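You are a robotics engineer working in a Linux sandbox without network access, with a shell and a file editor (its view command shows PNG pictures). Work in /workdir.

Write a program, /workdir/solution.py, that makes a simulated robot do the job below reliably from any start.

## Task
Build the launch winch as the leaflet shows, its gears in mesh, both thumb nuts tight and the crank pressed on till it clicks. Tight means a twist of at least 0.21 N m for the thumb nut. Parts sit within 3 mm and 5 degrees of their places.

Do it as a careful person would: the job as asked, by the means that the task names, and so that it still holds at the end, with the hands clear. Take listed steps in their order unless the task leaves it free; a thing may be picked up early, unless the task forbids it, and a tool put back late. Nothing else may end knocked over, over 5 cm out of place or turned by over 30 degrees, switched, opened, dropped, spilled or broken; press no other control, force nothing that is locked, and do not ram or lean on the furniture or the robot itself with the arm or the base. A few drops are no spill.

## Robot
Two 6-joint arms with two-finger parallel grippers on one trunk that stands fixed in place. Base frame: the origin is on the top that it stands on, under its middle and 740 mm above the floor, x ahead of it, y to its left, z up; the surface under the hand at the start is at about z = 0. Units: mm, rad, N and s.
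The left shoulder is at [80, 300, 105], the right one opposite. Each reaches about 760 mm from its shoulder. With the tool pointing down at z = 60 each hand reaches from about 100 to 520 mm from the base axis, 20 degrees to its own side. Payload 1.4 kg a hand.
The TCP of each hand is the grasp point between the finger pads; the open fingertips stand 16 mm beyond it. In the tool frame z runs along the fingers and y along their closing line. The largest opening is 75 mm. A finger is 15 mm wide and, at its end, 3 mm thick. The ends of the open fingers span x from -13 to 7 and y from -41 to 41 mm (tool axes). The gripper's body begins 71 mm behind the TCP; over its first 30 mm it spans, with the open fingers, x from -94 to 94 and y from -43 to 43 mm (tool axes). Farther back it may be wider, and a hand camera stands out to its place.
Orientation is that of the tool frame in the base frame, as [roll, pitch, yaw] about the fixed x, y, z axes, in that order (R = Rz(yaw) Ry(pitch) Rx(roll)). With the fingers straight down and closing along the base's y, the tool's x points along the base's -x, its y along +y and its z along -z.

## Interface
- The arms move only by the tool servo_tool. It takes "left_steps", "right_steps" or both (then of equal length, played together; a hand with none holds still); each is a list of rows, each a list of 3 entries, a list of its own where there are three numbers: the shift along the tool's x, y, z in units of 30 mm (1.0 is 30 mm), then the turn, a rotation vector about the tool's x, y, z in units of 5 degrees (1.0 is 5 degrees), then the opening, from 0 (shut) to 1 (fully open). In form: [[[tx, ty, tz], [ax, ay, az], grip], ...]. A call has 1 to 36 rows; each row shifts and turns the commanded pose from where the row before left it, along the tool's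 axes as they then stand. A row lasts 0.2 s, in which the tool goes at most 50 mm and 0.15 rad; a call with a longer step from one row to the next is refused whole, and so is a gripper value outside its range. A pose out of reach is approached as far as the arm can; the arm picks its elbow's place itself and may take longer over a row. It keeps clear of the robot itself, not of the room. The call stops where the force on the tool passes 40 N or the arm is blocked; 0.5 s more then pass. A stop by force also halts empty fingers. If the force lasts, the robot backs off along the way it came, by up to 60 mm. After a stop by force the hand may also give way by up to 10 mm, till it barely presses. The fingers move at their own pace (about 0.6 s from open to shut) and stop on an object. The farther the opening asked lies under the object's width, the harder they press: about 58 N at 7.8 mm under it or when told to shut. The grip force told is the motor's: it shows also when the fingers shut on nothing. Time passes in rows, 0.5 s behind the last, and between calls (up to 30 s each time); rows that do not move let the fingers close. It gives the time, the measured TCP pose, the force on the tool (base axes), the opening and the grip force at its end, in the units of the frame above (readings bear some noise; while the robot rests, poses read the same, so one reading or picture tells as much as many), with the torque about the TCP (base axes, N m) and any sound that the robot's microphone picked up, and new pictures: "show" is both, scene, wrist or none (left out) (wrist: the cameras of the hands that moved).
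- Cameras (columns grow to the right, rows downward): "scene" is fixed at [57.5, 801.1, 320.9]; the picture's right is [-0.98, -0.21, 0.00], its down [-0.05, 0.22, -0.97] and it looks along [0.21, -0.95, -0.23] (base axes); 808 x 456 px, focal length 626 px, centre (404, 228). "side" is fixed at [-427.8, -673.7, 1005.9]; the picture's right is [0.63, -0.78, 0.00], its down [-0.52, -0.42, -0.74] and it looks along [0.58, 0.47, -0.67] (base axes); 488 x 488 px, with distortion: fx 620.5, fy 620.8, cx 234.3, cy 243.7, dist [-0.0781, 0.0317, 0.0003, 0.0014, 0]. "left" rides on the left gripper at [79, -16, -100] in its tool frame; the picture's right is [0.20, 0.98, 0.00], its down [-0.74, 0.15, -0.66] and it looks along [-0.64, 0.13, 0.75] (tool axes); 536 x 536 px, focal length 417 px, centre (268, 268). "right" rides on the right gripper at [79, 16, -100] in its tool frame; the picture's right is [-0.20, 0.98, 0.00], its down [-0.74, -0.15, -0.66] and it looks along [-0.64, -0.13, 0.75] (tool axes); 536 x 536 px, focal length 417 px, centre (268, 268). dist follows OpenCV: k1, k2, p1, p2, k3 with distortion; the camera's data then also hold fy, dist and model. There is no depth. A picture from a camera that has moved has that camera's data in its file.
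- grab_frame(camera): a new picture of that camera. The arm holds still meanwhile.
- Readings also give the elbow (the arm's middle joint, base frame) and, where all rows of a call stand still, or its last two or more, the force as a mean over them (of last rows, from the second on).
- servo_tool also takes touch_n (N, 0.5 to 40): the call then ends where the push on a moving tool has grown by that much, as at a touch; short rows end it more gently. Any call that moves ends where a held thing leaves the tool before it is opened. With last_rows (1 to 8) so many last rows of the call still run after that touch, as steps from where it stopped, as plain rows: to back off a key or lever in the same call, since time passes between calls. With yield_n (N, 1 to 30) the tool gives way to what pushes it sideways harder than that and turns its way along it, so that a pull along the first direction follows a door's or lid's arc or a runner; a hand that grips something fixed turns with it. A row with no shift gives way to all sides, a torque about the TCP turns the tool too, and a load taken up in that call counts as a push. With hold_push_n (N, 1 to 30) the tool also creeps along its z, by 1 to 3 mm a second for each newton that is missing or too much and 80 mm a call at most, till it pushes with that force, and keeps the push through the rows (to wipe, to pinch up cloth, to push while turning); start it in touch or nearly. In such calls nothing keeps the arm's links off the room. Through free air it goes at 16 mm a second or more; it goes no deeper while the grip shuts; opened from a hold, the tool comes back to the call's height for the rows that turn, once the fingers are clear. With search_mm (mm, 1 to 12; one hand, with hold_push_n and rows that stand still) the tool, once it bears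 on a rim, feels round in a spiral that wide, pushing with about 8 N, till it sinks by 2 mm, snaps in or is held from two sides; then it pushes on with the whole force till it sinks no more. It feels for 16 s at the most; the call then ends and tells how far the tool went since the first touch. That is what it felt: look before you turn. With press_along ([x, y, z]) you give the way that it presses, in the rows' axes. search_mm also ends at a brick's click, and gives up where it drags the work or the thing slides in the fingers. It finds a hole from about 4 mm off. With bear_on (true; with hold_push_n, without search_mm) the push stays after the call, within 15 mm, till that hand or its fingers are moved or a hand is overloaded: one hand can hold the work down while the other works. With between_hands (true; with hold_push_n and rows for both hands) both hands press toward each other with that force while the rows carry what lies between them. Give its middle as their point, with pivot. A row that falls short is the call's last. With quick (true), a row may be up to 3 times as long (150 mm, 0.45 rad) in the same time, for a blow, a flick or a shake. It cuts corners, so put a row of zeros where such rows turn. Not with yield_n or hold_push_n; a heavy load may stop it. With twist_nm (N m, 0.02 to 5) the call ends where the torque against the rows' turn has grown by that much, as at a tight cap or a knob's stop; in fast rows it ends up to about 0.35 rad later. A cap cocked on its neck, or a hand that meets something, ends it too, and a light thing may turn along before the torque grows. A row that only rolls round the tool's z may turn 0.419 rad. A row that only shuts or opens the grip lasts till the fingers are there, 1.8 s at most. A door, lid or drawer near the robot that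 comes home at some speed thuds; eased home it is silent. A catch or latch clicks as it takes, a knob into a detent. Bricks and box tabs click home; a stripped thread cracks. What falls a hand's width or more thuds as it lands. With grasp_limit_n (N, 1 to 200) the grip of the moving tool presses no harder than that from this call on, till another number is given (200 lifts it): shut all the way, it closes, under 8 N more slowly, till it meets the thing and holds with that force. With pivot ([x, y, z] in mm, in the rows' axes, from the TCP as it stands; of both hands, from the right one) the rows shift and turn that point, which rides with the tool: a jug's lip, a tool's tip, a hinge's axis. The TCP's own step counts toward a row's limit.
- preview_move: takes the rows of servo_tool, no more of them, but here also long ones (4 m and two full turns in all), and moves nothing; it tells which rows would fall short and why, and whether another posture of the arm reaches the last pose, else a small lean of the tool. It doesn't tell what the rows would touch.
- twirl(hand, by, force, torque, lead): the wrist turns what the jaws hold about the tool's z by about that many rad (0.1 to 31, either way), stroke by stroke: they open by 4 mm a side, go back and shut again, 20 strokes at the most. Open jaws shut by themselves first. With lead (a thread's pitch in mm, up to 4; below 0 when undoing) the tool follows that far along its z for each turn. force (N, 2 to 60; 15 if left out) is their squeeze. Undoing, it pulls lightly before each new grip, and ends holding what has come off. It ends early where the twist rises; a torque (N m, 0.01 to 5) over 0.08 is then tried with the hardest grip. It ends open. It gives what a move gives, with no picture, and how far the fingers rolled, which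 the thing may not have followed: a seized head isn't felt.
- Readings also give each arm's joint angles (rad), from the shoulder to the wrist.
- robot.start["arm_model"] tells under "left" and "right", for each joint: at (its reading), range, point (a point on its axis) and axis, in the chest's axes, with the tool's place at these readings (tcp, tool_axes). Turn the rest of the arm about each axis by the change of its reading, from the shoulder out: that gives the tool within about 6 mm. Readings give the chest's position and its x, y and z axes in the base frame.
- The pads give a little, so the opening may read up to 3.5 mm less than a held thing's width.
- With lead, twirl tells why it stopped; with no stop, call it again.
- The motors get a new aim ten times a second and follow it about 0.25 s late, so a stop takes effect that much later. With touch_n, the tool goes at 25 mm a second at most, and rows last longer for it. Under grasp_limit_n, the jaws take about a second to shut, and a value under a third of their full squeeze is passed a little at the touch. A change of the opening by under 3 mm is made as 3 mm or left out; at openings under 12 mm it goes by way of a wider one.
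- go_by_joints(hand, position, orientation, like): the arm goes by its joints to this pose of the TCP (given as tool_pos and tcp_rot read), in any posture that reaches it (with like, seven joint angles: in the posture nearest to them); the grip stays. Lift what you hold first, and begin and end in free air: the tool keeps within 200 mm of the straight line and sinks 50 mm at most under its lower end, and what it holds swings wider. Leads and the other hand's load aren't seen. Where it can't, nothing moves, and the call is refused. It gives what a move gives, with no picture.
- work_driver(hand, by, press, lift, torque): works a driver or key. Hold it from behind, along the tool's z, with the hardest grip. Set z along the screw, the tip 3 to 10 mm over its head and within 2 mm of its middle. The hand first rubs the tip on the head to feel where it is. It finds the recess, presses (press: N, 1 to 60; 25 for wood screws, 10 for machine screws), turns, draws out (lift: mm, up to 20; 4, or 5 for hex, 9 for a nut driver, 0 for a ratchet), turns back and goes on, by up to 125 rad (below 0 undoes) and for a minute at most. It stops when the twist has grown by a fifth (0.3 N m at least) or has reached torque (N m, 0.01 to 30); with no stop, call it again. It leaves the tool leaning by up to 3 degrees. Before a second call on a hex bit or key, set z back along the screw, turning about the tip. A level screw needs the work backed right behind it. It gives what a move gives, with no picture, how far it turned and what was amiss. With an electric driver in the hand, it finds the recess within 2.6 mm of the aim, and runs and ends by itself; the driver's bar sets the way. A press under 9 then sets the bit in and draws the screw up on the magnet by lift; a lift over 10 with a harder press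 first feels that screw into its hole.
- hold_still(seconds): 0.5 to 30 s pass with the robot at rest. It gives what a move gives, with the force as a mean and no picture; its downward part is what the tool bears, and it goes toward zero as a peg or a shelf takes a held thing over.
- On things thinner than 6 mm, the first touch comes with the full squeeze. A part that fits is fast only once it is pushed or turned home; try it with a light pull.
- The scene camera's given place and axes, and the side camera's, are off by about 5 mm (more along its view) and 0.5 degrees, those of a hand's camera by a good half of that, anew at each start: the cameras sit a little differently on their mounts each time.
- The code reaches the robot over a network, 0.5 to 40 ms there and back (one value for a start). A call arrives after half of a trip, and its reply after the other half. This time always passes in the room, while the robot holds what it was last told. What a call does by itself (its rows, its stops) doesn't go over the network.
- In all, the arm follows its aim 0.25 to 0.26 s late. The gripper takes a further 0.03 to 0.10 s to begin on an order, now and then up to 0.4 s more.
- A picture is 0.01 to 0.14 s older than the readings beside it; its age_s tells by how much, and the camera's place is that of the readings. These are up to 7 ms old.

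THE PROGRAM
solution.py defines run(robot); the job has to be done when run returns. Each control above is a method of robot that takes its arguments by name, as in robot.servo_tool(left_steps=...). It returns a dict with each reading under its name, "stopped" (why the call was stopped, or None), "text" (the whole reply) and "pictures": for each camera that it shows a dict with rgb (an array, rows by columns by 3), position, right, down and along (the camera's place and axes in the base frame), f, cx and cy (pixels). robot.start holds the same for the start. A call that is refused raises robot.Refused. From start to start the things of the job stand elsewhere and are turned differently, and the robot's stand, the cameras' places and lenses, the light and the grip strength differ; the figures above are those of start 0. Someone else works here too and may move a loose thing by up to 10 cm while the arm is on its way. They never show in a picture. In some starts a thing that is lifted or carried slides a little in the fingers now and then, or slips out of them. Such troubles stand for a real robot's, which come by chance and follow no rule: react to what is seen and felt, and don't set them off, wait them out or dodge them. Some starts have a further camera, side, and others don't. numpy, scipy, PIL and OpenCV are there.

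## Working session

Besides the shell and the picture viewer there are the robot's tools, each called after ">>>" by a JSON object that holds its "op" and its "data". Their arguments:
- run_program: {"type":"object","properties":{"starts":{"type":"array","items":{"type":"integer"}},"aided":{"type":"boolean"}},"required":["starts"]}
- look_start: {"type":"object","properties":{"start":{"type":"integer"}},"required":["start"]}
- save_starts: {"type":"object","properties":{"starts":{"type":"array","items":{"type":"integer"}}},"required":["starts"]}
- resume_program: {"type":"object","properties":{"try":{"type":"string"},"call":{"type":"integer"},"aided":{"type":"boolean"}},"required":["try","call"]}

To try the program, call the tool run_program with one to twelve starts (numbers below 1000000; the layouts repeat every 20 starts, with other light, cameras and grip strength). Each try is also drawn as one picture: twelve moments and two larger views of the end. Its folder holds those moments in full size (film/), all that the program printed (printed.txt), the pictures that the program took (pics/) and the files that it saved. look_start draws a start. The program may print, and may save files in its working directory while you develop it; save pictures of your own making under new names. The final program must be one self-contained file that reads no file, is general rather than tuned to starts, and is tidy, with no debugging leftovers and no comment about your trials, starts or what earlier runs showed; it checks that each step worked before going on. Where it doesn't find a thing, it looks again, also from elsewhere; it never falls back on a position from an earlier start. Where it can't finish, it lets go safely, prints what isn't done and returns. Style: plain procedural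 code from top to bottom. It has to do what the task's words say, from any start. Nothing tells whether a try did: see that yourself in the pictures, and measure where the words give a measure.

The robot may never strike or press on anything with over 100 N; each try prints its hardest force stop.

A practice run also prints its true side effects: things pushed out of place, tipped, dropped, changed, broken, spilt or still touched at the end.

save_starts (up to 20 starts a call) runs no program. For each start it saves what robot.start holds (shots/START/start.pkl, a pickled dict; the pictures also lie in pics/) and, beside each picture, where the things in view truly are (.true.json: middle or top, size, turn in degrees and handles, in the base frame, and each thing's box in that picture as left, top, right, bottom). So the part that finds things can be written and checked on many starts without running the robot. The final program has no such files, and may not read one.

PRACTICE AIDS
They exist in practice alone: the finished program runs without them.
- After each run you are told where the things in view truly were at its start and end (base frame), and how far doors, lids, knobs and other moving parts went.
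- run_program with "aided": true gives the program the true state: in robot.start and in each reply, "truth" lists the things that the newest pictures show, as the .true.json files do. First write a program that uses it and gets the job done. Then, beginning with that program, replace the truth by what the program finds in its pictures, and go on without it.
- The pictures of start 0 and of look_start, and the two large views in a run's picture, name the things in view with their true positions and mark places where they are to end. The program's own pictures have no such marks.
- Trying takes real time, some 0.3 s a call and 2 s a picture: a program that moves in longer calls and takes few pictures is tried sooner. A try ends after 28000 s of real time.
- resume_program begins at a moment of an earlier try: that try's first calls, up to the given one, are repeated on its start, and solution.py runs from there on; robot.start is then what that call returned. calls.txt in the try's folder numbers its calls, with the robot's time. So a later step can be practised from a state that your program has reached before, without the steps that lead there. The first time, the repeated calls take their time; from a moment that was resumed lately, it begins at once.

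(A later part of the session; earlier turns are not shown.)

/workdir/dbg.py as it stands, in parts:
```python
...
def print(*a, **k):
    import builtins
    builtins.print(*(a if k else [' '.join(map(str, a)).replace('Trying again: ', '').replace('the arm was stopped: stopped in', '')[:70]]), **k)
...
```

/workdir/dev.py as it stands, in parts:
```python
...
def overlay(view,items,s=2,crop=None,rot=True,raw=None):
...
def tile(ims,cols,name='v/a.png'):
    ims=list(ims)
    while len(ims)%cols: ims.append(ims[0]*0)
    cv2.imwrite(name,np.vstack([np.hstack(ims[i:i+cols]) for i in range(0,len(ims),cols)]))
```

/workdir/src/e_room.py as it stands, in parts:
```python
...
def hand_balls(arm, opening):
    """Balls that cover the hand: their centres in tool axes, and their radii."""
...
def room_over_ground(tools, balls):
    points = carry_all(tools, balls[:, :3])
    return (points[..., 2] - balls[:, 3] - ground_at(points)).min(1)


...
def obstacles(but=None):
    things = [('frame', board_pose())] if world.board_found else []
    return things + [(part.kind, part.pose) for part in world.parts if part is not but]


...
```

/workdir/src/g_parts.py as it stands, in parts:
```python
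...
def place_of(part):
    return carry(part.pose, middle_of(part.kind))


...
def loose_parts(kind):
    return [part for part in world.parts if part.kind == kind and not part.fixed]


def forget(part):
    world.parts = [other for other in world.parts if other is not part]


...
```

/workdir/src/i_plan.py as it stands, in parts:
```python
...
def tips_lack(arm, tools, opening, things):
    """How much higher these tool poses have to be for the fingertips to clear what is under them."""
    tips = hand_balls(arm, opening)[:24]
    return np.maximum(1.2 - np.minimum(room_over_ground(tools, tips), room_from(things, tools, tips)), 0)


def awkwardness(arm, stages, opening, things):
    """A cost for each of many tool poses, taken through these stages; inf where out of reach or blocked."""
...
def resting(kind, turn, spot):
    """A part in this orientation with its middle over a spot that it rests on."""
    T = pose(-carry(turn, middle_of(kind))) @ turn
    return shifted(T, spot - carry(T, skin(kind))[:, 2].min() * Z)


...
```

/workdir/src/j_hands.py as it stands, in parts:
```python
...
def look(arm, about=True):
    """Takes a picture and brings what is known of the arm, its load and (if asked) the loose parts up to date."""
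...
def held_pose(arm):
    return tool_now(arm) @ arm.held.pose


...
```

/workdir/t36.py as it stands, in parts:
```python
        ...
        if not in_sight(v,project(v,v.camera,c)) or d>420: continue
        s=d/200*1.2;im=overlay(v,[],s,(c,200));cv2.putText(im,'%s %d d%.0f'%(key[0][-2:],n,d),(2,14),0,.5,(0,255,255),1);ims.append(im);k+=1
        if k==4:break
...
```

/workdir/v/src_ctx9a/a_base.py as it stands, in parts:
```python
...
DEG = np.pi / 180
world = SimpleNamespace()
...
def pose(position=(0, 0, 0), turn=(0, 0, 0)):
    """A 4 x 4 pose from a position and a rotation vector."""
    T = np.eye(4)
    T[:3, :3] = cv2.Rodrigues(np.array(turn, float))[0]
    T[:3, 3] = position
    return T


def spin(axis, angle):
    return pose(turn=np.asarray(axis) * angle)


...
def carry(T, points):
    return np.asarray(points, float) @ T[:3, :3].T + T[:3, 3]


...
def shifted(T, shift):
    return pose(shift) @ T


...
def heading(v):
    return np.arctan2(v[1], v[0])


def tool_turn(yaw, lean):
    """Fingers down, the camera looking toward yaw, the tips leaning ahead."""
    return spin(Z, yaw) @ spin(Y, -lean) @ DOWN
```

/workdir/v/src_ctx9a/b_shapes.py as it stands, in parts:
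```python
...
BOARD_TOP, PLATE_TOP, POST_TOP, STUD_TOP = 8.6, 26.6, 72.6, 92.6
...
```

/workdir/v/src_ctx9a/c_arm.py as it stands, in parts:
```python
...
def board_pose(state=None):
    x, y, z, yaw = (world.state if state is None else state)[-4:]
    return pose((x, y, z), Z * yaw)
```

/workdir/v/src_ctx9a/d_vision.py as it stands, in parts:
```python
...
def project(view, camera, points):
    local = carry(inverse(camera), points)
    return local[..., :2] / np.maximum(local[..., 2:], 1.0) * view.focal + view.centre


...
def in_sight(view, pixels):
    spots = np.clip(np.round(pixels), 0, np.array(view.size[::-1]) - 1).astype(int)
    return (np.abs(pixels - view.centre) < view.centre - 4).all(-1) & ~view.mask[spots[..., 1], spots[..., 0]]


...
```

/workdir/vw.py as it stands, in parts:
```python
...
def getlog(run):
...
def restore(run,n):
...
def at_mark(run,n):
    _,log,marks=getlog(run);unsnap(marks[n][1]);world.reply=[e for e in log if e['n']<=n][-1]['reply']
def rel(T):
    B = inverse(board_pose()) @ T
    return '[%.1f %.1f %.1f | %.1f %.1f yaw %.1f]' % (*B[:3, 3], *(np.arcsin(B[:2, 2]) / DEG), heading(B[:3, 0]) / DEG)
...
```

```bash
cd /workdir; grep -n "DROP\|  ! do_step\|STEP\|shove" runs/021_start70/trace.txt | cut -c1-150 | tail -32
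```

```text
253:#182 === STEP tall spacer -63.0
299:#216 === STEP blue gear 17.0
339:#244 === STEP green gear -23.0
358:#257 DROP green gear [26.1 211.3 132.2 | 0.4 0.2 yaw -6.4] row 3 of 19
359:#257   ! follow the arm was stopped: DROP green gear
360:#257   ! bring the arm was stopped: DROP green gear
361:#257   ! set_in the arm was stopped: DROP green gear
362:#257   ! do_step the arm was stopped: DROP green gear
408:#290 === STEP drum -63.0
451:#321 === STEP bridge 0
493:#351 === STEP nut 105.0
610:#471 === STEP nut -105.0
628:#484 DROP nut [157.8 -129.6 84.6 | 9.4 -7.3 yaw 7.7] row 9 of 22
629:#484   ! follow the arm was stopped: DROP nut
630:#484   ! bring the arm was stopped: DROP nut
631:#484   ! set_in the arm was stopped: DROP nut
632:#484   ! do_step the arm was stopped: DROP nut
647:#493   ! do_step the nut cannot be taken as it lies
702:#497 best_shove nut [151.1 -125.5 22.0 | 0.0 0.1 yaw -178.7] right [174.7 -125.9 25.8 | 8.0 -0.0 yaw 179.9] [-0.97 -0.26  0.  ]
715:#512 MARK shove clock 925
725:#515   ! do_step the nut cannot be taken as it lies
780:#519 best_shove nut [130.7 -121.5 21.2 | -0.1 0.0 yaw 179.6] right [150.3 -109.9 25.1 | 6.9 4.0 yaw -150.3] [-0.87 -0.5   0.  ]
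792:#533 MARK shove clock 967
842:#569   ! do_step the nut has not stayed in its place
916:#641   ! do_step no nut is to be found
991:#713   ! do_step no nut is to be found
1067:#785   ! do_step no nut is to be found
1141:#857   ! do_step no nut is to be found
1215:#927   ! do_step no nut is to be found
1291:#1000   ! do_step no nut is to be found
1367:#1073   ! do_step no nut is to be found
1442:#1144   ! do_step no nut is to be found
```

```bash
cd /workdir; export OMP_NUM_THREADS=1; ./tr 021_start70 484 569 130 | grep -v "plan nut.*None" | cut -c1-140 | awk 'NR<200' | grep -v "^#[0-9]* *!* *\(set_in\|bring\)" | head -120
```

```text
#484 DROP nut [157.8 -129.6 84.6 | 9.4 -7.3 yaw 7.7] row 9 of 22
#484 ! follow the arm was stopped: DROP nut
#484 ! do_step the arm was stopped: DROP nut
#485 opening 7.0 F[-0.6 0. -0.7] w6.1
#488 opening 75.0 F[0.2 -1.5 -1.4] w75.0
#489 follow r [89.2 -28.2 144.5 | 0.0 0.0 yaw 115.0] miss 2.3 F[-1. -0.9 -1.4] w75.0
#490 look r pic 136 reg tool [89.4 -30.9 146.7 | 0.2 -0.3 yaw 115.3]
#490 locate nut 0.90 d296 [149.2 -121.6 7.7 | 0.0 -0.0 yaw -0.7]
#490 plan nut [149.2 -121.6 7.7 | 0.0 -0.0 yaw -0.7] right cost 2.0 lean 8
#491 opening 57.0 F[1.5 0.6 -0.1] w56.9
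#492 follow r [148.3 -120.6 66.5 | 5.6 -5.6 yaw 134.9] miss 3.9 F[-0.8 0.4 0.6] w56.9
#493 look r pic 137 reg tool [147.9 -117.7 68.0 | 5.3 -4.9 yaw 133.7]
#493 ! pick_up the nut cannot be taken as it lies
#493 ! do_step the nut cannot be taken as it lies
#497 locate nut 0.78 d172 [151.1 -125.5 22.0 | 0.0 0.1 yaw -178.7]
#497 relay None
#497 relay None
#497 best_shove nut [151.1 -125.5 22.0 | 0.0 0.1 yaw -178.7] right [174.7 -125.9 25.8 | 8.0 -0.0 yaw 179.9] [-0.97 -0.26 0. ]
#498 opening 0 F[-0.5 0.3 -1.6] w0.0
#499 follow r [174.7 -125.9 65.8 | 8.0 -0.0 yaw 179.9] miss 4.1 F[-0.9 1. -0.2] w0.0
#500 look r pic 138 reg tool [173.9 -128.4 68.1 | 7.9 -0.5 yaw 179.7]
#501 feel 4 8 err [0.38 0.34 0.21] 0.5deg F[0.2 -0.3 0.4] w0.0
#502 feel 4 8 err [-1.09 -0.55 0.62] 0.4deg F[-1.4 1. 4.5] w0.0
#503 feel 4 8 TOUCH err [-1.5 0.11 1.52] 0.2deg F[-0.9 0. -0.5] w0.0
#504 glide err [0.71 0.02 0.08] 0.0deg F[-1.3 -0.7 -1.6] w0.0
#505 feel 3 7 err [-0.6 -0.29 -0.57] 0.3deg F[1.9 0.5 1.4] w0.0
#506 glide err [-0.22 -0.13 0.3 ] 0.3deg F[-0.6 -0.5 -1.3] w0.0
#510 opening 75.0 F[0.9 0.1 -0.4] w75.0
#511 follow r [105.9 -131.5 71.3 | 4.0 -0.0 yaw 179.9] miss 2.0 F[1.8 0.7 0.2] w75.0
#512 look r pic 139 reg tool [107.8 -132.1 72.8 | 4.1 -0.0 yaw 179.9]
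#512 locate nut 0.75 d183 [126.4 -121.1 7.5 | 3.9 -0.1 yaw -31.9]
#512 plan nut [126.4 -121.1 7.5 | 3.9 -0.1 yaw -31.9] right cost 1.8 lean 4
#513 opening 57.0 F[0.4 0.8 0.5] w56.9
#514 follow r [126.4 -121.1 66.4 | 4.1 0.0 yaw 179.7] miss 2.2 F[-1.1 -0.1 -0.2] w56.9
#515 look r pic 140 reg tool [125.5 -122.0 68.0 | 4.2 0.0 yaw 179.3]
#515 ! pick_up the nut cannot be taken as it lies
#515 ! do_step the nut cannot be taken as it lies
#519 locate nut 0.81 d172 [130.7 -121.5 21.2 | -0.1 0.0 yaw 179.6]
#519 relay None
#519 relay None
#519 best_shove nut [130.7 -121.5 21.2 | -0.1 0.0 yaw 179.6] right [150.3 -109.9 25.1 | 6.9 4.0 yaw -150.3] [-0.87 -0.5 0. ]
#520 opening 0 F[0.5 -0.1 0.4] w0.0
#521 follow r [150.3 -109.9 65.1 | 6.9 4.0 yaw -150.3] miss 2.7 F[0.2 -0.3 0.7] w0.0
#522 look r pic 141 reg tool [150.1 -109.9 67.5 | 7.1 3.6 yaw -151.2]
#523 feel 4 8 err [-0.05 -0.02 0.01] 0.3deg F[-0.4 0.3 1.2] w0.0
#524 feel 4 8 err [0.48 0.47 0.48] 0.3deg F[0.4 -0.9 0.9] w0.0
#525 feel 4 8 err [-0.34 -0.44 -0.19] 0.2deg F[-0.6 0.3 -0.7] w0.0
#526 feel 3 7 TOUCH err [26.81 15.72 -0.52] 2.7deg F[-1.7 0.2 -0.2] w0.0
#527 glide err [0.69 -0.05 0.13] 0.0deg F[-0.9 -0.6 -0.7] w0.0
#531 opening 75.0 F[0.7 0.6 -0.1] w75.0
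#532 follow r [86.8 -146.5 73.8 | 17.3 9.7 yaw -150.5] miss 3.2 F[1.6 1.4 1. ] w75.0
#533 look r pic 142 NOREG tool [84.7 -147.9 74.9 | 16.6 9.0 yaw -151.2]
#533 locate nut 0.84 d197 [120.1 -130.3 4.1 | 0.3 -0.2 yaw -0.8]
#533 plan nut [120.1 -130.3 4.1 | 0.3 -0.2 yaw -0.8] right cost 2.5 lean 16
#534 opening 57.0 F[1. 0.6 0.5] w56.9
#535 follow r [118.1 -131.9 66.1 | 13.5 8.0 yaw -150.6] miss 3.5 F[-0.9 1.1 -0.7] w56.9
#536 look r pic 143 reg tool [121.1 -130.0 66.9 | 14.5 8.6 yaw -150.2]
#536 plan nut [119.9 -128.9 4.5 | 0.1 0.0 yaw -1.3] right cost 2.4 lean 16
#537 glide err [-3.25 -0.26 0.95] 0.9deg F[-0.7 0.1 1.8] w40.9
#538 feel 4 9 err [0.84 -0.01 -0.02] 0.1deg F[0.5 0.3 0. ] w40.9
#539 feel 4 9 err [0.14 0.24 0.7 ] 0.3deg F[0. -0.1 0.6] w40.9
#540 feel 4 9 err [-0.26 -0.46 -0.46] 0.4deg F[-0.4 0.1 1. ] w40.9
#541 opening 0 F[-2.1 -0.8 2.8] w26.2
#542 look r pic 144 reg held 0.63 [120.4 -129.3 4.0 | 1.3 0.9 yaw -1.6]
#543 glide err [0.84 0.19 -2.7 ] 0.2deg [121.2 -129.0 19.3 | 1.2 0.8 yaw -1.6] F[0.4 1.2 -1.1] w26.2
#544 glide err [0.09 0.36 0.13] 0.0deg [121.3 -128.6 41.4 | 1.2 0.8 yaw -1.6] F[0.8 0.1 -0.6] w26.2
#544 route high [63. 130. 130. 139. 139. 139.]
#545 follow r [-3.2 -106.1 138.1 | 16.5 4.7 yaw -163.8] miss 3.0 F[0.6 0.3 -0.1] w26.2
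#546 look r pic 145 reg held 0.81 [-1.6 -101.1 117.3 | 0.1 -0.3 yaw -14.5]
#547 feel 4 8 err [-3.24 -1.58 -0.25] 0.8deg [-3.4 -106.7 106.3 | 0.4 0.4 yaw -15.0] F[0.7 1.3 0.9] w26.2
#548 look r pic 146 reg held 0.79 [-4.0 -106.2 105.9 | 0.5 0.3 yaw -15.1]
#549 feel 4 8 err [0.6 -0.88 0.27] 0.5deg [0.6 -106.0 100.9 | 0.0 0.2 yaw -15.5] F[0.7 -0.1 0.2] w26.2
#550 look r pic 147 reg held 0.77 [0.7 -106.0 100.7 | -0.0 0.2 yaw -15.6]
#551 feel 4 8 err [-0.57 -0.31 0.13] 0.2deg [-0.4 -105.6 97.2 | 0.1 0.2 yaw -15.4] F[0.9 0.8 0.4] w26.2
#552 look r pic 148 reg held 0.80 [-0.3 -106.1 97.2 | -0.2 0.2 yaw -15.3]
#553 feel 4 8 err [0.33 0.3 0.65] 0.2deg [0.3 -105.0 96.8 | -0.2 0.1 yaw -15.2] F[0.3 0.1 0.4] w26.2
#554 look r pic 149 reg held 0.79 [0.2 -105.1 96.9 | -0.3 0.0 yaw -15.2]
#555 feel 1.5 6 err [-0.22 -0.62 0.18] 0.1deg [-0.0 -105.7 87.8 | -0.2 0.1 yaw -15.3] F[0.9 -0.4 -0.2] w26.2
#556 look r pic 150 reg held 0.79 [-0.3 -105.3 87.7 | -0.2 0.0 yaw -15.1]
#557 feel 1.5 7 err [-0.01 -0. -0.15] 0.0deg [-0.3 -105.3 85.4 | -0.2 0.0 yaw -15.1] F[-0.2 0.4 -0.3] w26.2
#558 look r pic 151 reg held 0.80 [-0.6 -105.4 85.6 | -0.2 -0.0 yaw -15.1]
#559 glide err [-0.09 0.29 -1.4 ] 0.0deg [-0.7 -105.1 85.7 | -0.2 -0.0 yaw -15.1] F[-0.3 -0.7 -0.3] w26.2
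#560 opening 34.0 F[-1.1 0.1 0.2] w34.2
#561 glide err [2.6 1.03 -0.72] 0.6deg F[-1.2 0.3 -1.9] w34.2
#562 look r pic 152 reg tool [-0.2 -104.4 132.7 | 17.0 5.1 yaw -164.2]
#562 check nut False 0.58 [-0.0 -105.0 88.6 | 0.0 0.0 yaw -15.1]
#563 opening 75.0 F[-0.5 -1.5 -0.7] w74.3
#564 follow r [-24.1 -111.4 153.7 | 3.9 1.0 yaw -165.1] miss 2.0 F[-0.1 -0.1 -0.3] w74.3
#565 look r pic 153 reg tool [-24.3 -113.3 154.5 | 4.0 0.6 yaw -164.8]
#565 check nut False 0.58 [0.0 -105.0 88.6 | 0.0 0.0 yaw -15.1]
#566 follow r [-24.1 -111.4 153.7 | 3.9 1.0 yaw -165.0] miss 0.8 F[0.1 -0.3 -0.6] w74.3
#567 look r pic 154 reg tool [-25.4 -111.6 154.1 | 3.4 1.1 yaw -164.9]
#567 check nut False 0.58 [0.0 -105.0 88.6 | 0.0 0.0 yaw -15.1]
#568 follow r [-33.9 -105.0 154.2 | 32.0 -0.0 yaw 180.0] miss 2.7 F[-0.5 0.9 0.1] w74.3
#569 look r pic 155 reg tool [-36.8 -106.6 152.5 | 31.2 -0.1 yaw -178.9]
#569 check nut False 0.58 [0.0 -105.0 88.6 | 0.0 0.0 yaw -15.1]
#569 ! do_step the nut has not stayed in its place
```

```bash
cd /workdir; export OMP_NUM_THREADS=1; sed -n 40,60p vw.py; cat > t47.py <<'P'
# t47.py RUN calls x,y,z(board) size : raw + overlay crops round a board point
from vw import *
run=sys.argv[1];pt=np.array(eval(sys.argv[3]),float);size=int(sys.argv[4]);a=[];b=[];s=float(sys.argv[5]) if len(sys.argv)>5 else 3
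for n in eval(sys.argv[2]+','):
    arm,e=restore(run,n);v=look(arm,not arm.held);c=(carry(board_pose(),pt),size)
    a.append(overlay(v,[],s,c));b.append(overlay(v,[(p.kind,p.pose) for p in world.parts if p.view==v.number or p.fixed]+([(arm.held.kind,held_pose(arm))] if arm.held else []),s,c))
    print(e['n'],v.registered,[(p.kind,round(float(p.merit),2),rel(p.pose)) for p in world.parts if p.view==v.number and np.linalg.norm(place_of(p)-c[0])<90],[k for k,_ in v.puzzles])
tile(a+b,len(a))
P
python3 t47.py 021_start70 512,515,533,536 122,-126,15 300
```

```text
    arm,e=restore(run,n);v=look(arm,about and not arm.held)
    items=things_in(v) if draw else []
    if arm.held: print(e['n'],'held %.2f'%arm.held.found,rel(held_pose(arm)))
    else: print(e['n'],v.registered,[(p.kind,round(p.merit,2),rel(p.pose)) for p in world.parts if p.view==v.number])
    im=overlay(v,items,s or (2 if crop else 1),(tool_now(arm)[:3,3]+tool_now(arm)[:3,2]*(15 if arm.held else 40),crop) if crop else None)
    cv2.putText(im,str(e['n']),(5,20),0,.7,(255,255,255),2);return im
if __name__=='__main__':
    crop=int(sys.argv[3]) if len(sys.argv)>3 else 0
    ns=[int(n) for n in sys.argv[2].split(',')]
    tile([show(sys.argv[1],n,crop,draw=len(sys.argv)<5) for n in ns],min(len(ns),3))
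512 True [('nut', 0.75, '[126.4 -121.1 7.5 | 3.9 -0.1 yaw -31.9]')] [['short spacer', 'tall spacer']]
515 True [('nut', 0.81, '[130.7 -121.5 21.2 | -0.1 0.0 yaw 179.6]')] [['short spacer', 'tall spacer'], ['short spacer', 'tall spacer']]
533 False [('nut', 0.84, '[120.1 -130.3 4.1 | 0.3 -0.2 yaw -0.8]')] []
536 True [('nut', 0.8, '[119.9 -128.9 4.5 | 0.1 0.0 yaw -1.3]')] [['short spacer', 'tall spacer'], ['short spacer', 'tall spacer']]
```

View /workdir/v/a.png

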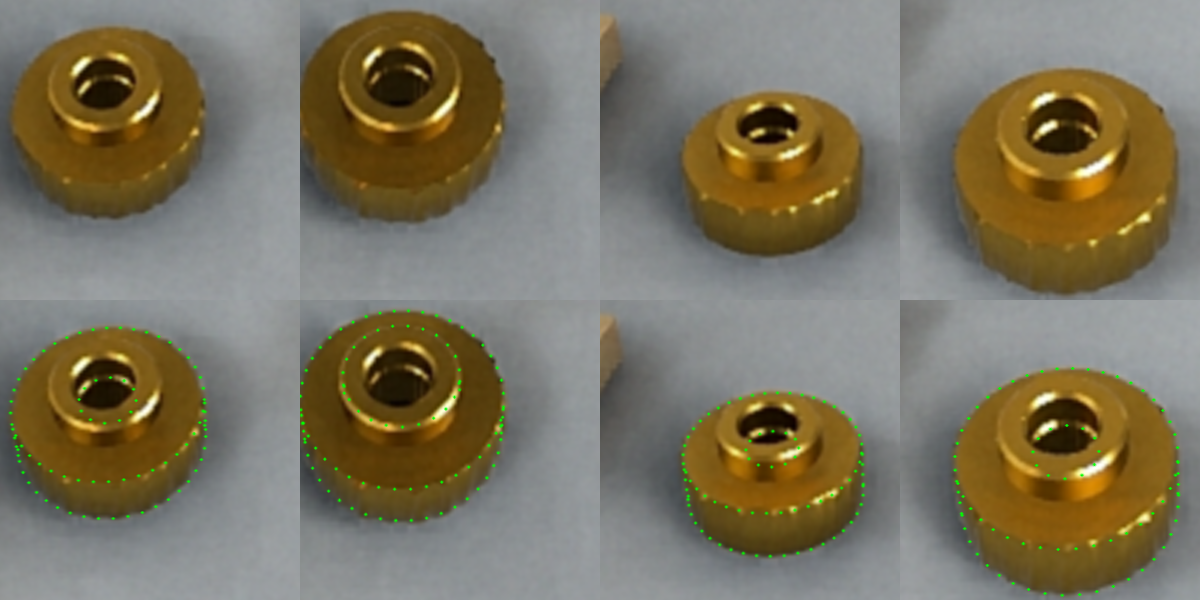

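```bash
cd /workdir; export OMP_NUM_THREADS=1; grep -n "DROP\|  ! do_step\|shove" runs/021_start61/trace.txt | grep -v "! \(follow\|bring\|set_in\)" | cut -d: -f2- | cut -c1-140 | tail -34; grep "locate crank\|^#[0-9]* relay" runs/021_start61/trace.txt | cut -c1-100 | tail -70 | head -50
```

```text
#48 DROP axle [64.0 79.6 52.5 | 0.5 0.7 yaw 10.7] row 6 of 13
#48   ! do_step the arm was stopped: DROP axle
#119 best_shove axle [59.4 66.8 31.7 | -26.2 63.8 yaw 116.2] right [41.7 61.2 44.4 | 6.9 4.0 yaw -149.9] [0.71 0.71 0.  ]
#134 MARK shove clock 251
#142   ! do_step the axle is not where it was
#163   ! do_step the axle cannot be set down as it is held
#181   ! do_step the axle cannot be taken as it lies
#200 DROP axle [10.1 121.4 130.6 | 48.6 32.4 yaw -8.2] row 8 of 26
#200   ! do_step the arm was stopped: DROP axle
#304   ! do_step the axle does not go home
#556 DROP drum [116.2 -45.3 88.7 | 0.1 1.2 yaw 34.1] row 5 of 14
#556   ! do_step the arm was stopped: DROP drum
#637 DROP nut [-3.2 105.9 117.9 | -0.3 0.9 yaw -139.8] row 7 of 11
#637   ! do_step the arm was stopped: DROP nut
#849   ! do_step the nut cannot be set down as it is held
#1037 DROP crank [121.8 -106.9 72.2 | 85.9 3.1 yaw 93.6] row 8 of 20
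#1037   ! put_down the arm was stopped: DROP crank
#1037   ! do_step the arm was stopped: DROP crank
#1058 DROP crank [-0.7 55.5 122.7 | 0.4 0.6 yaw 59.9] row 12 of 14
#1058   ! do_step the arm was stopped: DROP crank
#1132   ! do_step no crank is to be found
#1285   ! do_step the crank cannot be brought within reach
#1712   ! do_step the crank cannot be brought within reach
#1932   ! do_step no crank is to be found
#2001   ! do_step no crank is to be found
#2067   ! do_step no crank is to be found
#2134   ! do_step no crank is to be found
#2203   ! do_step no crank is to be found
#2272   ! do_step no crank is to be found
#2338   ! do_step no crank is to be found
#119 relay ('right', '30.3', '[50.2 203.5 13.0 | 46.6 -43.4 yaw -133.4]') 17.9s
#138 relay None 6.7s
#138 relay ('left', '30.2', '[31.0 204.3 13.4 | 44.6 -45.4 yaw -135.4]') 12.1s
#146 relay ('left', '8.1', '[52.1 136.9 12.4 | 42.1 42.6 yaw -60.3]') 14.3s
#184 relay ('left', '29.7', '[31.0 204.3 12.9 | 44.8 -45.2 yaw -135.2]') 11.4s
#208 relay ('left', '29.7', '[60.1 196.8 13.4 | -47.2 42.8 yaw 47.2]') 12.3s
#837 relay ('left', '4.2', '[92.7 -20.0 10.9 | 20.0 0.0 yaw 0.0]') 6.9s
#1021 locate crank 0.94 d253 [164.5 124.9 21.7 | 60.4 29.6 yaw 119.8]
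#1024 locate crank 0.95 d196 [164.9 123.9 20.7 | 59.4 30.6 yaw 120.8]
#1024 relay ('right', '10.7', '[-62.7 -211.9 20.6 | 65.5 -24.5 yaw 65.8]') 29.7s
#1045 locate crank 0.89 d251 [140.5 -51.6 14.1 | 0.5 30.8 yaw 87.8]
#1168 locate crank 0.69 d196 [181.7 53.2 28.9 | 20.9 0.8 yaw -13.3]
#1168 relay ('right', '72.3', '[68.0 -159.5 38.0 | 20.9 -1.4 yaw -19.3]') 21.4s
#1190 locate crank 0.89 d268 [61.7 -160.2 28.2 | 33.1 -9.5 yaw -14.4]
#1192 locate crank 0.84 d191 [62.2 -159.0 28.7 | 32.8 -9.5 yaw -14.6]
#1192 relay ('right', '71.9', '[64.0 -159.3 28.7 | 34.4 -2.1 yaw -1.5]') 29.0s
#1214 locate crank 0.94 d264 [61.3 -162.8 28.3 | 35.5 -2.3 yaw -2.1]
#1216 locate crank 0.75 d195 [61.4 -161.3 29.5 | 34.1 -3.3 yaw -2.9]
#1216 relay ('right', '71.6', '[64.0 -159.3 28.8 | 34.2 -2.1 yaw -0.8]') 28.3s
#1238 locate crank 0.92 d258 [63.6 -159.9 28.5 | 36.0 -2.2 yaw -1.3]
#1240 locate crank 0.85 d193 [63.9 -158.7 29.2 | 34.5 -2.6 yaw -2.3]
#1240 relay ('right', '71.7', '[63.9 -159.3 28.7 | 34.6 -2.1 yaw -1.4]') 29.1s
#1263 locate crank 0.92 d293 [64.3 -159.2 28.0 | 35.3 -0.9 yaw -3.0]
#1271 locate crank 0.91 d244 [64.0 -160.0 28.7 | 34.5 -1.4 yaw -2.7]
#1282 locate crank 0.94 d264 [63.7 -159.7 28.0 | 34.3 -2.4 yaw -2.7]
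#1301 locate crank 0.95 d262 [63.7 -159.2 28.2 | 34.5 -2.7 yaw -2.7]
#1326 locate crank 0.88 d192 [63.1 -160.6 30.5 | 34.9 -1.3 yaw -1.8]
#1326 relay ('right', '71.6', '[63.9 -159.2 28.7 | 34.8 -2.2 yaw -3.5]') 30.2s
#1368 locate crank 0.93 d263 [64.8 -160.1 28.0 | 34.7 -3.0 yaw -3.1]
#1399 locate crank 0.95 d280 [65.5 -160.8 28.3 | 35.4 -1.6 yaw -3.6]
#1432 locate crank 0.94 d264 [64.8 -161.0 28.0 | 34.5 -2.9 yaw -3.7]
#1470 locate crank 0.90 d190 [65.3 -160.2 29.4 | 34.9 -1.6 yaw -2.4]
#1470 relay ('right', '71.6', '[63.8 -159.2 28.7 | 34.9 -2.2 yaw -3.4]') 31.9s
#1533 locate crank 0.94 d265 [63.9 -161.5 28.4 | 35.3 -3.1 yaw -3.8]
#1579 locate crank 0.94 d262 [63.8 -161.6 28.2 | 34.5 -3.3 yaw -4.2]
#1634 locate crank 0.84 d239 [64.2 -162.1 28.7 | 36.9 -2.3 yaw -4.2]
#1634 relay ('right', '71.5', '[63.3 -159.2 28.6 | 36.9 -2.4 yaw -4.3]') 28.0s
#1710 locate crank 0.93 d264 [63.9 -162.1 28.3 | 35.3 -3.2 yaw -3.9]
#1776 locate crank 0.90 d196 [64.3 -161.7 28.9 | 34.2 -3.8 yaw -4.9]
#1776 relay ('right', '71.6', '[64.0 -159.3 28.8 | 34.4 -2.2 yaw -2.1]') 26.7s
#1861 locate crank 0.93 d268 [62.3 -161.8 28.0 | 34.7 -2.5 yaw -3.6]
```

```bash
cd /workdir; grep "DROP\|  ! do_step\|best_shove\|locate bridge\|#[0-9]* relay" runs/021_start64/trace.txt | grep -v "! \(follow\|bring\|set_in\)" | sed -n '/DROP bridge/,$p' | sed 's/  */ /g' | cut -c1-150 | head -48
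```

```text
#394 DROP bridge [9.6 3.7 122.2 | 0.8 -0.4 yaw -0.5] row 5 of 9
#394 ! do_step the arm was stopped: DROP bridge
#402 locate bridge 0.61 d152 [62.8 -53.7 31.1 | -49.8 -1.3 yaw 169.9]
#402 relay None 0.0s
#402 relay None 0.0s
#402 best_shove bridge [62.8 -53.7 31.1 | -49.8 -1.3 yaw 169.9] right [52.3 -180.7 30.4 | 8.0 0.0 yaw -179.7] [0. 1. 0.]
#420 locate bridge 0.63 d192 [54.6 5.7 20.6 | -47.7 -1.3 yaw -2.1]
#420 relay None 0.0s
#420 relay None 0.0s
#420 best_shove bridge [54.6 5.7 20.6 | -47.7 -1.3 yaw -2.1] right [45.4 -121.7 25.5 | 6.9 -4.0 yaw 150.3] [0.26 0.97 0. ]
#446 locate bridge 0.61 d212 [56.5 25.5 20.0 | -50.8 -3.5 yaw 0.6]
#446 relay None 0.0s
#446 relay None 0.0s
#446 best_shove bridge [56.5 25.5 20.0 | -50.8 -3.5 yaw 0.6] right [55.8 -104.1 26.2 | 8.0 0.0 yaw -179.8] [0.26 0.97 0. ]
#478 locate bridge 0.72 d204 [57.9 49.5 23.6 | -58.9 -7.2 yaw -176.5]
#478 relay None 0.0s
#478 relay None 0.0s
#478 best_shove bridge [57.9 49.5 23.6 | -58.9 -7.2 yaw -176.5] right [63.1 -78.1 30.2 | 7.7 2.1 yaw -164.9] [0. 1. 0.]
#496 locate bridge 0.62 d209 [55.5 81.1 21.0 | -47.5 -5.5 yaw 2.7]
#496 relay None 0.0s
#496 relay None 0.0s
#496 best_shove bridge [55.5 81.1 21.0 | -47.5 -5.5 yaw 2.7] left [34.0 206.6 32.6 | 6.9 4.0 yaw -149.9] [ 0.26 -0.97 0. ]
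#513 locate bridge 0.61 d241 [59.0 180.0 8.4 | -0.0 0.0 yaw 177.9]
#529 locate bridge 0.65 d264 [55.3 66.0 7.8 | 0.1 -0.0 yaw -2.0]
#543 locate bridge 0.79 d263 [56.6 64.4 6.9 | 0.1 0.2 yaw -1.6]
#547 locate bridge 0.62 d243 [58.9 180.1 8.5 | -0.0 0.0 yaw 178.0]
#573 locate bridge 0.92 d282 [55.4 66.2 7.7 | 0.1 0.0 yaw -1.8]
#575 ! do_step the bridge cannot be brought within reach
#580 locate bridge 0.85 d201 [53.8 65.6 7.7 | 0.2 0.1 yaw -2.3]
#580 relay None 0.1s
#580 relay None 0.1s
#580 best_shove bridge [53.8 65.6 7.7 | 0.2 0.1 yaw -2.3] left [57.1 193.9 25.4 | 6.9 -3.9 yaw 150.4] [-0. -1. 0.]
#608 locate bridge 0.77 d276 [51.7 26.5 9.2 | 0.0 0.1 yaw 179.5]
#638 locate bridge 0.92 d297 [51.9 32.4 8.2 | 0.0 0.0 yaw -0.5]
#676 locate bridge 0.88 d252 [51.9 32.9 7.2 | 0.0 0.1 yaw -0.6]
#679 locate bridge 0.94 d190 [51.6 32.4 8.6 | 0.1 0.1 yaw -0.6]
#679 relay None 0.1s
#679 relay None 0.1s
#679 best_shove bridge [51.6 32.4 8.6 | 0.1 0.1 yaw -0.6] left [56.4 160.8 26.4 | 7.0 -3.9 yaw 150.4] [-0. -1. 0.]
#702 locate bridge 0.90 d284 [49.5 5.4 8.0 | 0.0 0.0 yaw 0.3]
#712 locate bridge 0.73 d289 [49.6 5.0 7.6 | 0.0 0.1 yaw -0.1]
#771 locate bridge 0.81 d294 [50.0 5.6 7.6 | 0.0 0.0 yaw 0.2]
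#774 locate bridge 0.94 d195 [48.5 5.5 8.2 | 0.0 -0.0 yaw 0.0]
#774 relay None 0.1s
#774 relay None 0.1s
#774 best_shove bridge [48.5 5.5 8.2 | 0.0 -0.0 yaw 0.0] left [51.8 133.3 26.1 | 8.0 0.1 yaw -179.6] [-0. -1. 0.]
#804 locate bridge 0.98 d280 [49.3 -26.6 8.5 | 0.1 -0.0 yaw -0.2]
#806 ! do_step the bridge cannot be brought within reach
```

```bash
cd /workdir; export OMP_NUM_THREADS=1; cat > t48.py <<'P'
# which leans are feasible near the ground for a nut / how far can it be tumbled
from vw import *
at_mark('021_start70',512)
for p in loose_parts('nut'): forget(p)
spot=carry(board_pose(),(-70,-200,BOARD_TOP));print(spot)
arm=world.arms['right']
for tilt in (180,105,90,48):
  T=resting('nut',spin(Z,heading(spot-arm.points[0])+0)@spin(Y,tilt*DEG),spot)
  for beyond in (9.5,12,13.5):
    out=[]
    for lean in range(-64,65,8):
        tool=pose(carry(T,9.4*Z))@tool_turn(heading(spot-arm.points[0]),lean*DEG)@pose(-beyond*Z)
        lack=tips_lack(arm,tool[None],41,[])[0]
        tool=shifted(tool,lack*Z)
        c=awkwardness(arm,[tool[None],shifted(tool,40*Z)[None]],41,obstacles())[0]
        b=hand_balls(arm,41)
        out.append('%d:%.1f/%s'%(lean,lack,'%.0f'%c if np.isfinite(c) else 'g' if room_over_ground(tool[None],b[b[:,2]<=8])[0]<2.5 else 'x'))
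    print(tilt,beyond,*out)
P
python3 t48.py
```

```text
[ 151.75 -259.37    9.11]
180 9.5 -64:5.4/g -56:5.0/g -48:4.4/g -40:4.4/x -32:4.3/x -24:4.1/x -16:3.7/x -8:3.1/x 0:2.5/x 8:3.3/x 16:4.1/x 24:4.6/x 32:5.1/x 40:5.3/x 48:5.4/x 56:5.4/g 64:5.2/g
180 12 -64:4.3/g -56:3.6/g -48:2.7/g -40:2.5/x -32:2.2/x -24:1.8/x -16:1.3/x -8:0.7/x 0:0.0/x 8:0.9/x 16:1.6/x 24:2.3/x 32:2.9/x 40:3.4/x 48:3.8/x 56:4.0/g 64:4.1/g
180 13.5 -64:3.7/g -56:2.8/g -48:1.7/g -40:1.4/x -32:0.9/x -24:0.4/x -16:0.0/x -8:0.0/x 0:0.0/x 8:0.0/x 16:0.2/x 24:1.0/x 32:1.7/x 40:2.3/x 48:2.8/x 56:3.1/g 64:3.4/g
105 9.5 -64:0.0/g -56:0.0/g -48:0.0/g -40:0.0/x -32:0.0/x -24:0.0/x -16:0.0/x -8:0.0/x 0:0.0/x 8:0.0/x 16:0.0/x 24:0.0/x 32:0.0/x 40:0.0/x 48:0.0/x 56:0.0/g 64:0.0/g
105 12 -64:0.0/g -56:0.0/g -48:0.0/g -40:0.0/x -32:0.0/x -24:0.0/x -16:0.0/x -8:0.0/x 0:0.0/x 8:0.0/x 16:0.0/x 24:0.0/x 32:0.0/x 40:0.0/x 48:0.0/x 56:0.0/g 64:0.0/g
105 13.5 -64:0.0/g -56:0.0/g -48:0.0/g -40:0.0/x -32:0.0/x -24:0.0/x -16:0.0/x -8:0.0/x 0:0.0/x 8:0.0/x 16:0.0/x 24:0.0/x 32:0.0/x 40:0.0/x 48:0.0/x 56:0.0/g 64:0.0/g
90 9.5 -64:0.0/g -56:0.0/g -48:0.0/g -40:0.0/x -32:0.0/x -24:0.0/x -16:0.0/x -8:0.0/x 0:0.0/x 8:0.0/x 16:0.0/x 24:0.0/x 32:0.0/x 40:0.0/x 48:0.0/x 56:0.0/g 64:0.0/g
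90 12 -64:0.0/g -56:0.0/g -48:0.0/g -40:0.0/x -32:0.0/x -24:0.0/x -16:0.0/x -8:0.0/x 0:0.0/x 8:0.0/x 16:0.0/x 24:0.0/x 32:0.0/x 40:0.0/x 48:0.0/x 56:0.0/g 64:0.0/g
90 13.5 -64:0.0/g -56:0.0/g -48:0.0/g -40:0.0/x -32:0.0/x -24:0.0/x -16:0.0/x -8:0.0/x 0:0.0/x 8:0.0/x 16:0.0/x 24:0.0/x 32:0.0/x 40:0.0/x 48:0.0/x 56:0.0/g 64:0.0/g
48 9.5 -64:0.0/g -56:0.0/g -48:0.0/g -40:0.0/x -32:0.0/x -24:0.0/x -16:0.0/x -8:0.0/x 0:0.0/x 8:0.0/x 16:0.0/x 24:0.0/x 32:0.0/x 40:0.0/x 48:0.0/x 56:0.0/g 64:0.0/g
48 12 -64:0.0/g -56:0.0/g -48:0.0/g -40:0.0/x -32:0.0/x -24:0.0/x -16:0.0/x -8:0.0/x 0:0.0/x 8:0.0/x 16:0.0/x 24:0.0/x 32:0.0/x 40:0.0/x 48:0.0/x 56:0.0/g 64:0.0/g
48 13.5 -64:0.0/g -56:0.0/g -48:0.0/g -40:0.0/x -32:0.0/x -24:0.0/x -16:0.0/x -8:0.0/x 0:0.0/x 8:0.0/x 16:0.0/x 24:0.0/x 32:0.0/x 40:0.0/x 48:0.0/x 56:0.0/g 64:0.0/g
```

```bash
cd /workdir; export OMP_NUM_THREADS=1; cat > t49.py <<'P'
# t49.py RUN a b x,y,z : crops of all pictures in calls a..b that have a board point in sight
from vw import *
run=sys.argv[1];a,b=int(sys.argv[2]),int(sys.argv[3]);pt=np.array(eval(sys.argv[4]),float);ims=[];size=int(sys.argv[5]) if len(sys.argv)>5 else 180
for e in getlog(run)[1]:
    if e['snap'] and a<=e['n']<=b and len(ims)<18:
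        arm,e=restore(run,e['n']);v=look(arm,False);P=carry(board_pose(),pt)
        if in_sight(v,project(v,v.camera,P[None]))[0] and (P-v.camera[:3,3])@v.camera[:3,2]>0 and np.linalg.norm(P-v.camera[:3,3])<450:
            im=overlay(v,[],1.5,(P,size));cv2.putText(im,'%d d%.0f'%(e['n'],np.linalg.norm(P-v.camera[:3,3])),(2,14),0,.5,(255,255,255),1);ims.append(im)
tile(ims,6)
P
python3 t49.py 021_start61 1059 1170 195,53,15
```

```text
(no output)
```

View /workdir/v/a.png

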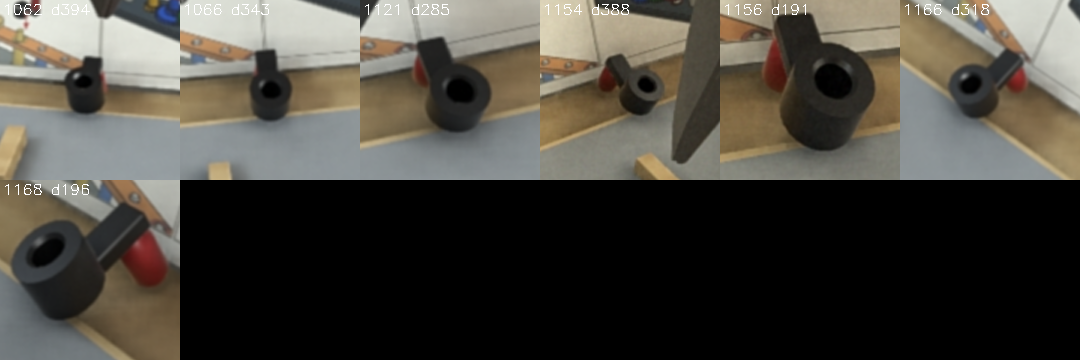

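```bash
cd /workdir; export OMP_NUM_THREADS=1; ./tr 021_start61 49 163 130 | grep -v "None\|opening\|feel\|glide\|follow\|! set_in\|! bring\|! pick" | cut -c1-125 | awk '!/look/ || /held/' | head -40; echo; ./tr 021_start61 225 330 130 | grep -v "None\|opening\|follow\|! set_in\|! bring\|! pick" | cut -c1-125 | grep "plan\|held\|wiggle\|!\|TOUCH" | head -50
```

```text
#53 locate axle 0.97 d188 [-59.9 214.0 8.7 | 0.5 -0.1 yaw 0.2]
#53 plan axle [-59.9 214.0 8.7 | 0.5 -0.1 yaw 0.2] right cost 2.0 lean 8
#56 plan axle [-60.0 214.0 8.7 | 0.2 -0.1 yaw 0.1] right cost 1.3 lean 8
#62 look r pic 22 reg held 0.85 [-59.3 213.8 8.6 | 0.2 -0.2 yaw 0.0]
#64 route low [106. 126. 126. 108.]
#66 look r pic 23 reg held 0.85 [-2.3 11.7 51.4 | 0.3 1.2 yaw -15.8]
#68 look r pic 24 reg held 0.82 [0.8 16.6 41.7 | -0.4 0.1 yaw -15.7]
#70 look r pic 25 reg held 0.75 [-1.0 18.1 35.2 | 0.2 -0.4 yaw -15.7]
#72 look r pic 26 reg held 0.77 [-0.8 18.2 32.0 | 0.5 -0.2 yaw -15.9]
#74 look r pic 27 reg held 0.75 [-0.8 17.3 29.3 | 0.5 -0.2 yaw -15.7]
#76 look r pic 28 reg held 0.73 [-0.7 17.4 29.2 | 0.4 -0.2 yaw -15.8]
#78 look r pic 29 reg held 0.72 [0.5 17.0 20.5 | -0.7 -0.2 yaw -15.7]
#80 look r pic 30 reg held 0.78 [0.5 17.0 12.3 | -0.7 -0.3 yaw -15.6]
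#84 check axle True 0.94 [0.1 17.1 12.1 | 0.6 -0.1 yaw -15.4]
#84 === STEP axle -23.0
#84 locate axle 0.95 d192 [-60.0 250.1 8.3 | 0.5 0.0 yaw 0.3]
#84 plan axle [-60.0 250.1 8.3 | 0.5 0.0 yaw 0.3] right cost 1.5 lean 8
#88 plan axle [-59.9 250.1 8.4 | 0.4 -0.0 yaw 0.1] right cost 1.5 lean 8
#95 look r pic 33 reg held 0.81 [-59.6 249.5 8.7 | 0.5 0.0 yaw -0.1]
#97 route low [106. 126. 126. 107.]
#99 look r pic 34 reg held 0.85 [-2.4 -27.2 53.5 | -0.0 0.9 yaw -0.8]
#101 look r pic 35 reg held 0.83 [0.7 -23.2 42.0 | -0.1 0.3 yaw -0.7]
#103 look r pic 36 reg held 0.75 [-1.6 -22.2 33.8 | 0.6 -0.3 yaw -0.7]
#105 look r pic 37 reg held 0.77 [-0.9 -21.8 31.5 | 0.5 -0.4 yaw -0.8]
#107 look r pic 38 reg held 0.77 [-1.2 -21.9 29.3 | 0.4 -0.3 yaw -0.7]
#109 look r pic 39 reg held 0.74 [-1.3 -22.1 29.0 | 0.4 -0.3 yaw -0.7]
#111 look r pic 40 reg held 0.76 [-0.8 -22.8 29.2 | 0.2 0.1 yaw -0.7]
#113 look r pic 41 reg held 0.73 [0.1 -23.0 21.4 | -0.3 -0.1 yaw -0.5]
#115 look r pic 42 reg held 0.77 [0.4 -23.1 11.9 | -0.3 -0.1 yaw -0.6]
#119 check axle True 0.89 [0.0 -23.1 12.2 | 0.6 -0.1 yaw -0.4]
#119 === STEP axle -63.0
#119 locate axle 0.80 d236 [59.4 66.8 31.7 | -26.2 63.8 yaw 116.2]
#119 plan axle [59.4 66.8 31.7 | -26.2 63.8 yaw 116.2] right cost 25.7 lean -34
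#119 plan axle [59.4 66.8 31.7 | -26.2 63.8 yaw 116.2] right cost 6.0 lean 6
#119 plan axle [59.4 66.8 31.7 | -26.2 63.8 yaw 116.2] right cost 6.7 lean 2
#119 plan axle [59.4 66.8 31.7 | -26.2 63.8 yaw 116.2] right cost 5.0 lean 6
#119 plan axle [59.4 66.8 31.7 | -26.2 63.8 yaw 116.2] right cost 5.5 lean 6
#119 relay ('right', '30.3', '[50.2 203.5 13.0 | 46.6 -43.4 yaw -133.4]')
#119 best_shove axle [59.4 66.8 31.7 | -26.2 63.8 yaw 116.2] right [41.7 61.2 44.4 | 6.9 4.0 yaw -149.9] [0.71 0.71 0. ]
#134 locate axle 0.63 d278 [-32.9 131.3 13.7 | 88.2 -1.8 yaw -1.8]

#226 look r pic 67 reg held 0.77 [-3.3 -65.7 40.2 | 0.7 0.6 yaw -14.2]
#228 look r pic 68 reg held 0.73 [-0.0 -63.3 34.7 | -0.1 -0.0 yaw -14.4]
#230 look r pic 69 reg held 0.70 [0.5 -62.4 30.7 | -0.1 -0.2 yaw -14.5]
#232 look r pic 70 reg held 0.72 [0.4 -62.4 30.6 | -0.1 -0.2 yaw -14.5]
#234 look r pic 71 reg held 0.84 [3.6 -65.2 23.6 | -1.3 0.2 yaw -14.7]
#236 look r pic 72 reg held 0.76 [3.3 -64.0 33.2 | -0.8 -0.1 yaw -14.7]
#238 look r pic 73 reg held 0.72 [1.5 -64.7 36.0 | -0.4 0.4 yaw -14.8]
#240 look r pic 74 reg held 0.70 [-0.1 -64.3 32.7 | -0.2 0.6 yaw -14.8]
#242 look r pic 75 reg held 0.71 [-0.8 -63.7 29.8 | 0.1 0.4 yaw -14.8]
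#244 look r pic 76 reg held 0.75 [-0.6 -62.3 28.8 | 0.2 -0.1 yaw -14.7]
#246 look r pic 77 reg held 0.71 [-0.7 -62.3 28.3 | 0.3 -0.5 yaw -14.7]
#248 look r pic 78 reg held 0.83 [-0.9 -62.7 25.6 | 4.2 -2.4 yaw -15.2]
#250 look r pic 79 reg held 0.70 [4.2 -65.4 25.1 | 1.3 -1.9 yaw -16.3]
#252 look r pic 80 reg held 0.78 [-2.6 -61.4 25.8 | 3.1 -3.4 yaw -15.8]
#254 look r pic 81 reg held 0.73 [-5.7 -60.3 26.0 | 2.9 -1.2 yaw -15.1]
#256 look r pic 82 reg held 0.75 [-5.4 -60.9 26.1 | 2.5 -0.5 yaw -14.8]
#258 look r pic 83 reg held 0.71 [-4.1 -63.5 26.2 | 1.7 -0.2 yaw -14.7]
#260 look r pic 84 reg held 0.77 [-0.1 -62.1 29.0 | 0.4 -0.5 yaw -14.9]
#262 look r pic 85 reg held 0.76 [0.4 -63.2 28.9 | 0.2 -0.0 yaw -14.7]
#264 look r pic 86 reg held 0.82 [5.2 -65.7 25.7 | -1.6 0.9 yaw -15.0]
#266 look r pic 87 reg held 0.72 [4.6 -65.6 34.1 | -1.2 0.5 yaw -14.9]
#268 look r pic 88 reg held 0.76 [-0.4 -63.7 35.2 | 0.2 0.9 yaw -14.6]
#270 look r pic 89 reg held 0.77 [-1.7 -63.8 32.8 | 0.4 0.7 yaw -14.5]
#272 look r pic 90 reg held 0.77 [-0.3 -62.1 29.7 | -0.2 -0.1 yaw -14.7]
#274 look r pic 91 reg held 0.85 [3.7 -63.5 26.0 | -1.4 0.4 yaw -15.0]
#276 look r pic 92 reg held 0.24 [12.1 -64.4 17.3 | -4.2 1.8 yaw -15.9]
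#277 feel 1.5 7 TOUCH err [0.7 -0.48 8.71] 1.0deg [13.6 -65.5 18.7 | -5.0 2.4 yaw -16.0] F[-1.3 0.1 3.9] w8.5
#278 look r pic 93 reg held 0.29 [13.7 -65.7 18.6 | -5.0 2.6 yaw -15.9]
#281 feel 1.5 7 TOUCH err [0.4 1.03 8.25] 0.5deg [13.1 -65.5 18.0 | -4.9 2.7 yaw -15.8] F[0.6 -2.5 2.7] w8.5
#282 look r pic 94 reg held 0.58 [-16.2 -50.0 24.3 | 24.0 -12.4 yaw -14.3]
#285 feel 1.5 7 TOUCH err [2.53 0.86 13.66] 0.9deg [-16.3 -50.2 23.1 | 24.1 -12.5 yaw -14.0] F[-0.8 1.7 -1.2] w8.5
#286 look r pic 95 reg held 0.55 [-17.8 -49.8 22.4 | 24.9 -12.5 yaw -13.9]
#289 feel 1.5 7 TOUCH err [2.36 0.99 12.62] 0.7deg [-17.9 -50.4 22.1 | 25.2 -12.3 yaw -14.1] F[-0.6 1.8 -0.1] w8.5
#290 look r pic 96 reg held 0.60 [-19.2 -49.5 22.4 | 26.5 -12.7 yaw -13.8]
#293 feel 1.5 7 TOUCH err [1.59 1.59 12.4 ] 0.7deg [-18.9 -48.9 21.9 | 26.6 -13.1 yaw -13.7] F[-0.6 0.5 1.9] w8.5
#294 look r pic 97 reg held 0.65 [-18.4 -49.0 21.0 | 26.1 -12.8 yaw -13.7]
#297 feel 1.5 7 TOUCH err [1.48 0.88 11.14] 0.6deg [-18.6 -48.9 20.6 | 26.2 -12.4 yaw -13.8] F[0.3 1.3 1.7] w8.5
#298 look r pic 98 reg held 0.61 [-18.4 -49.0 21.4 | 26.2 -12.7 yaw -13.8]
#301 feel 1.5 7 TOUCH err [1.4 1.5 11.94] 0.7deg [-18.5 -48.5 21.4 | 26.1 -12.8 yaw -13.6] F[0.2 -1.7 1.7] w8.5
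#302 look r pic 99 reg held 0.65 [-18.4 -49.0 21.1 | 26.1 -12.5 yaw -13.8]
#304 ! slide_home the axle does not go home
#304 ! do_step the axle does not go home
#313 look r pic 100 reg held 0.28 [49.4 -70.1 37.5 | 21.2 44.3 yaw 80.4]
#319 plan axle [50.0 -69.9 4.7 | 21.0 44.3 yaw 80.5] right cost 3.8 lean -12
#322 plan axle [53.7 -66.9 13.7 | 28.0 62.0 yaw 62.0] right cost 26.9 lean 34
#324 plan axle [47.6 -61.3 13.7 | 28.0 62.0 yaw 62.0] right cost 28.4 lean 34
```

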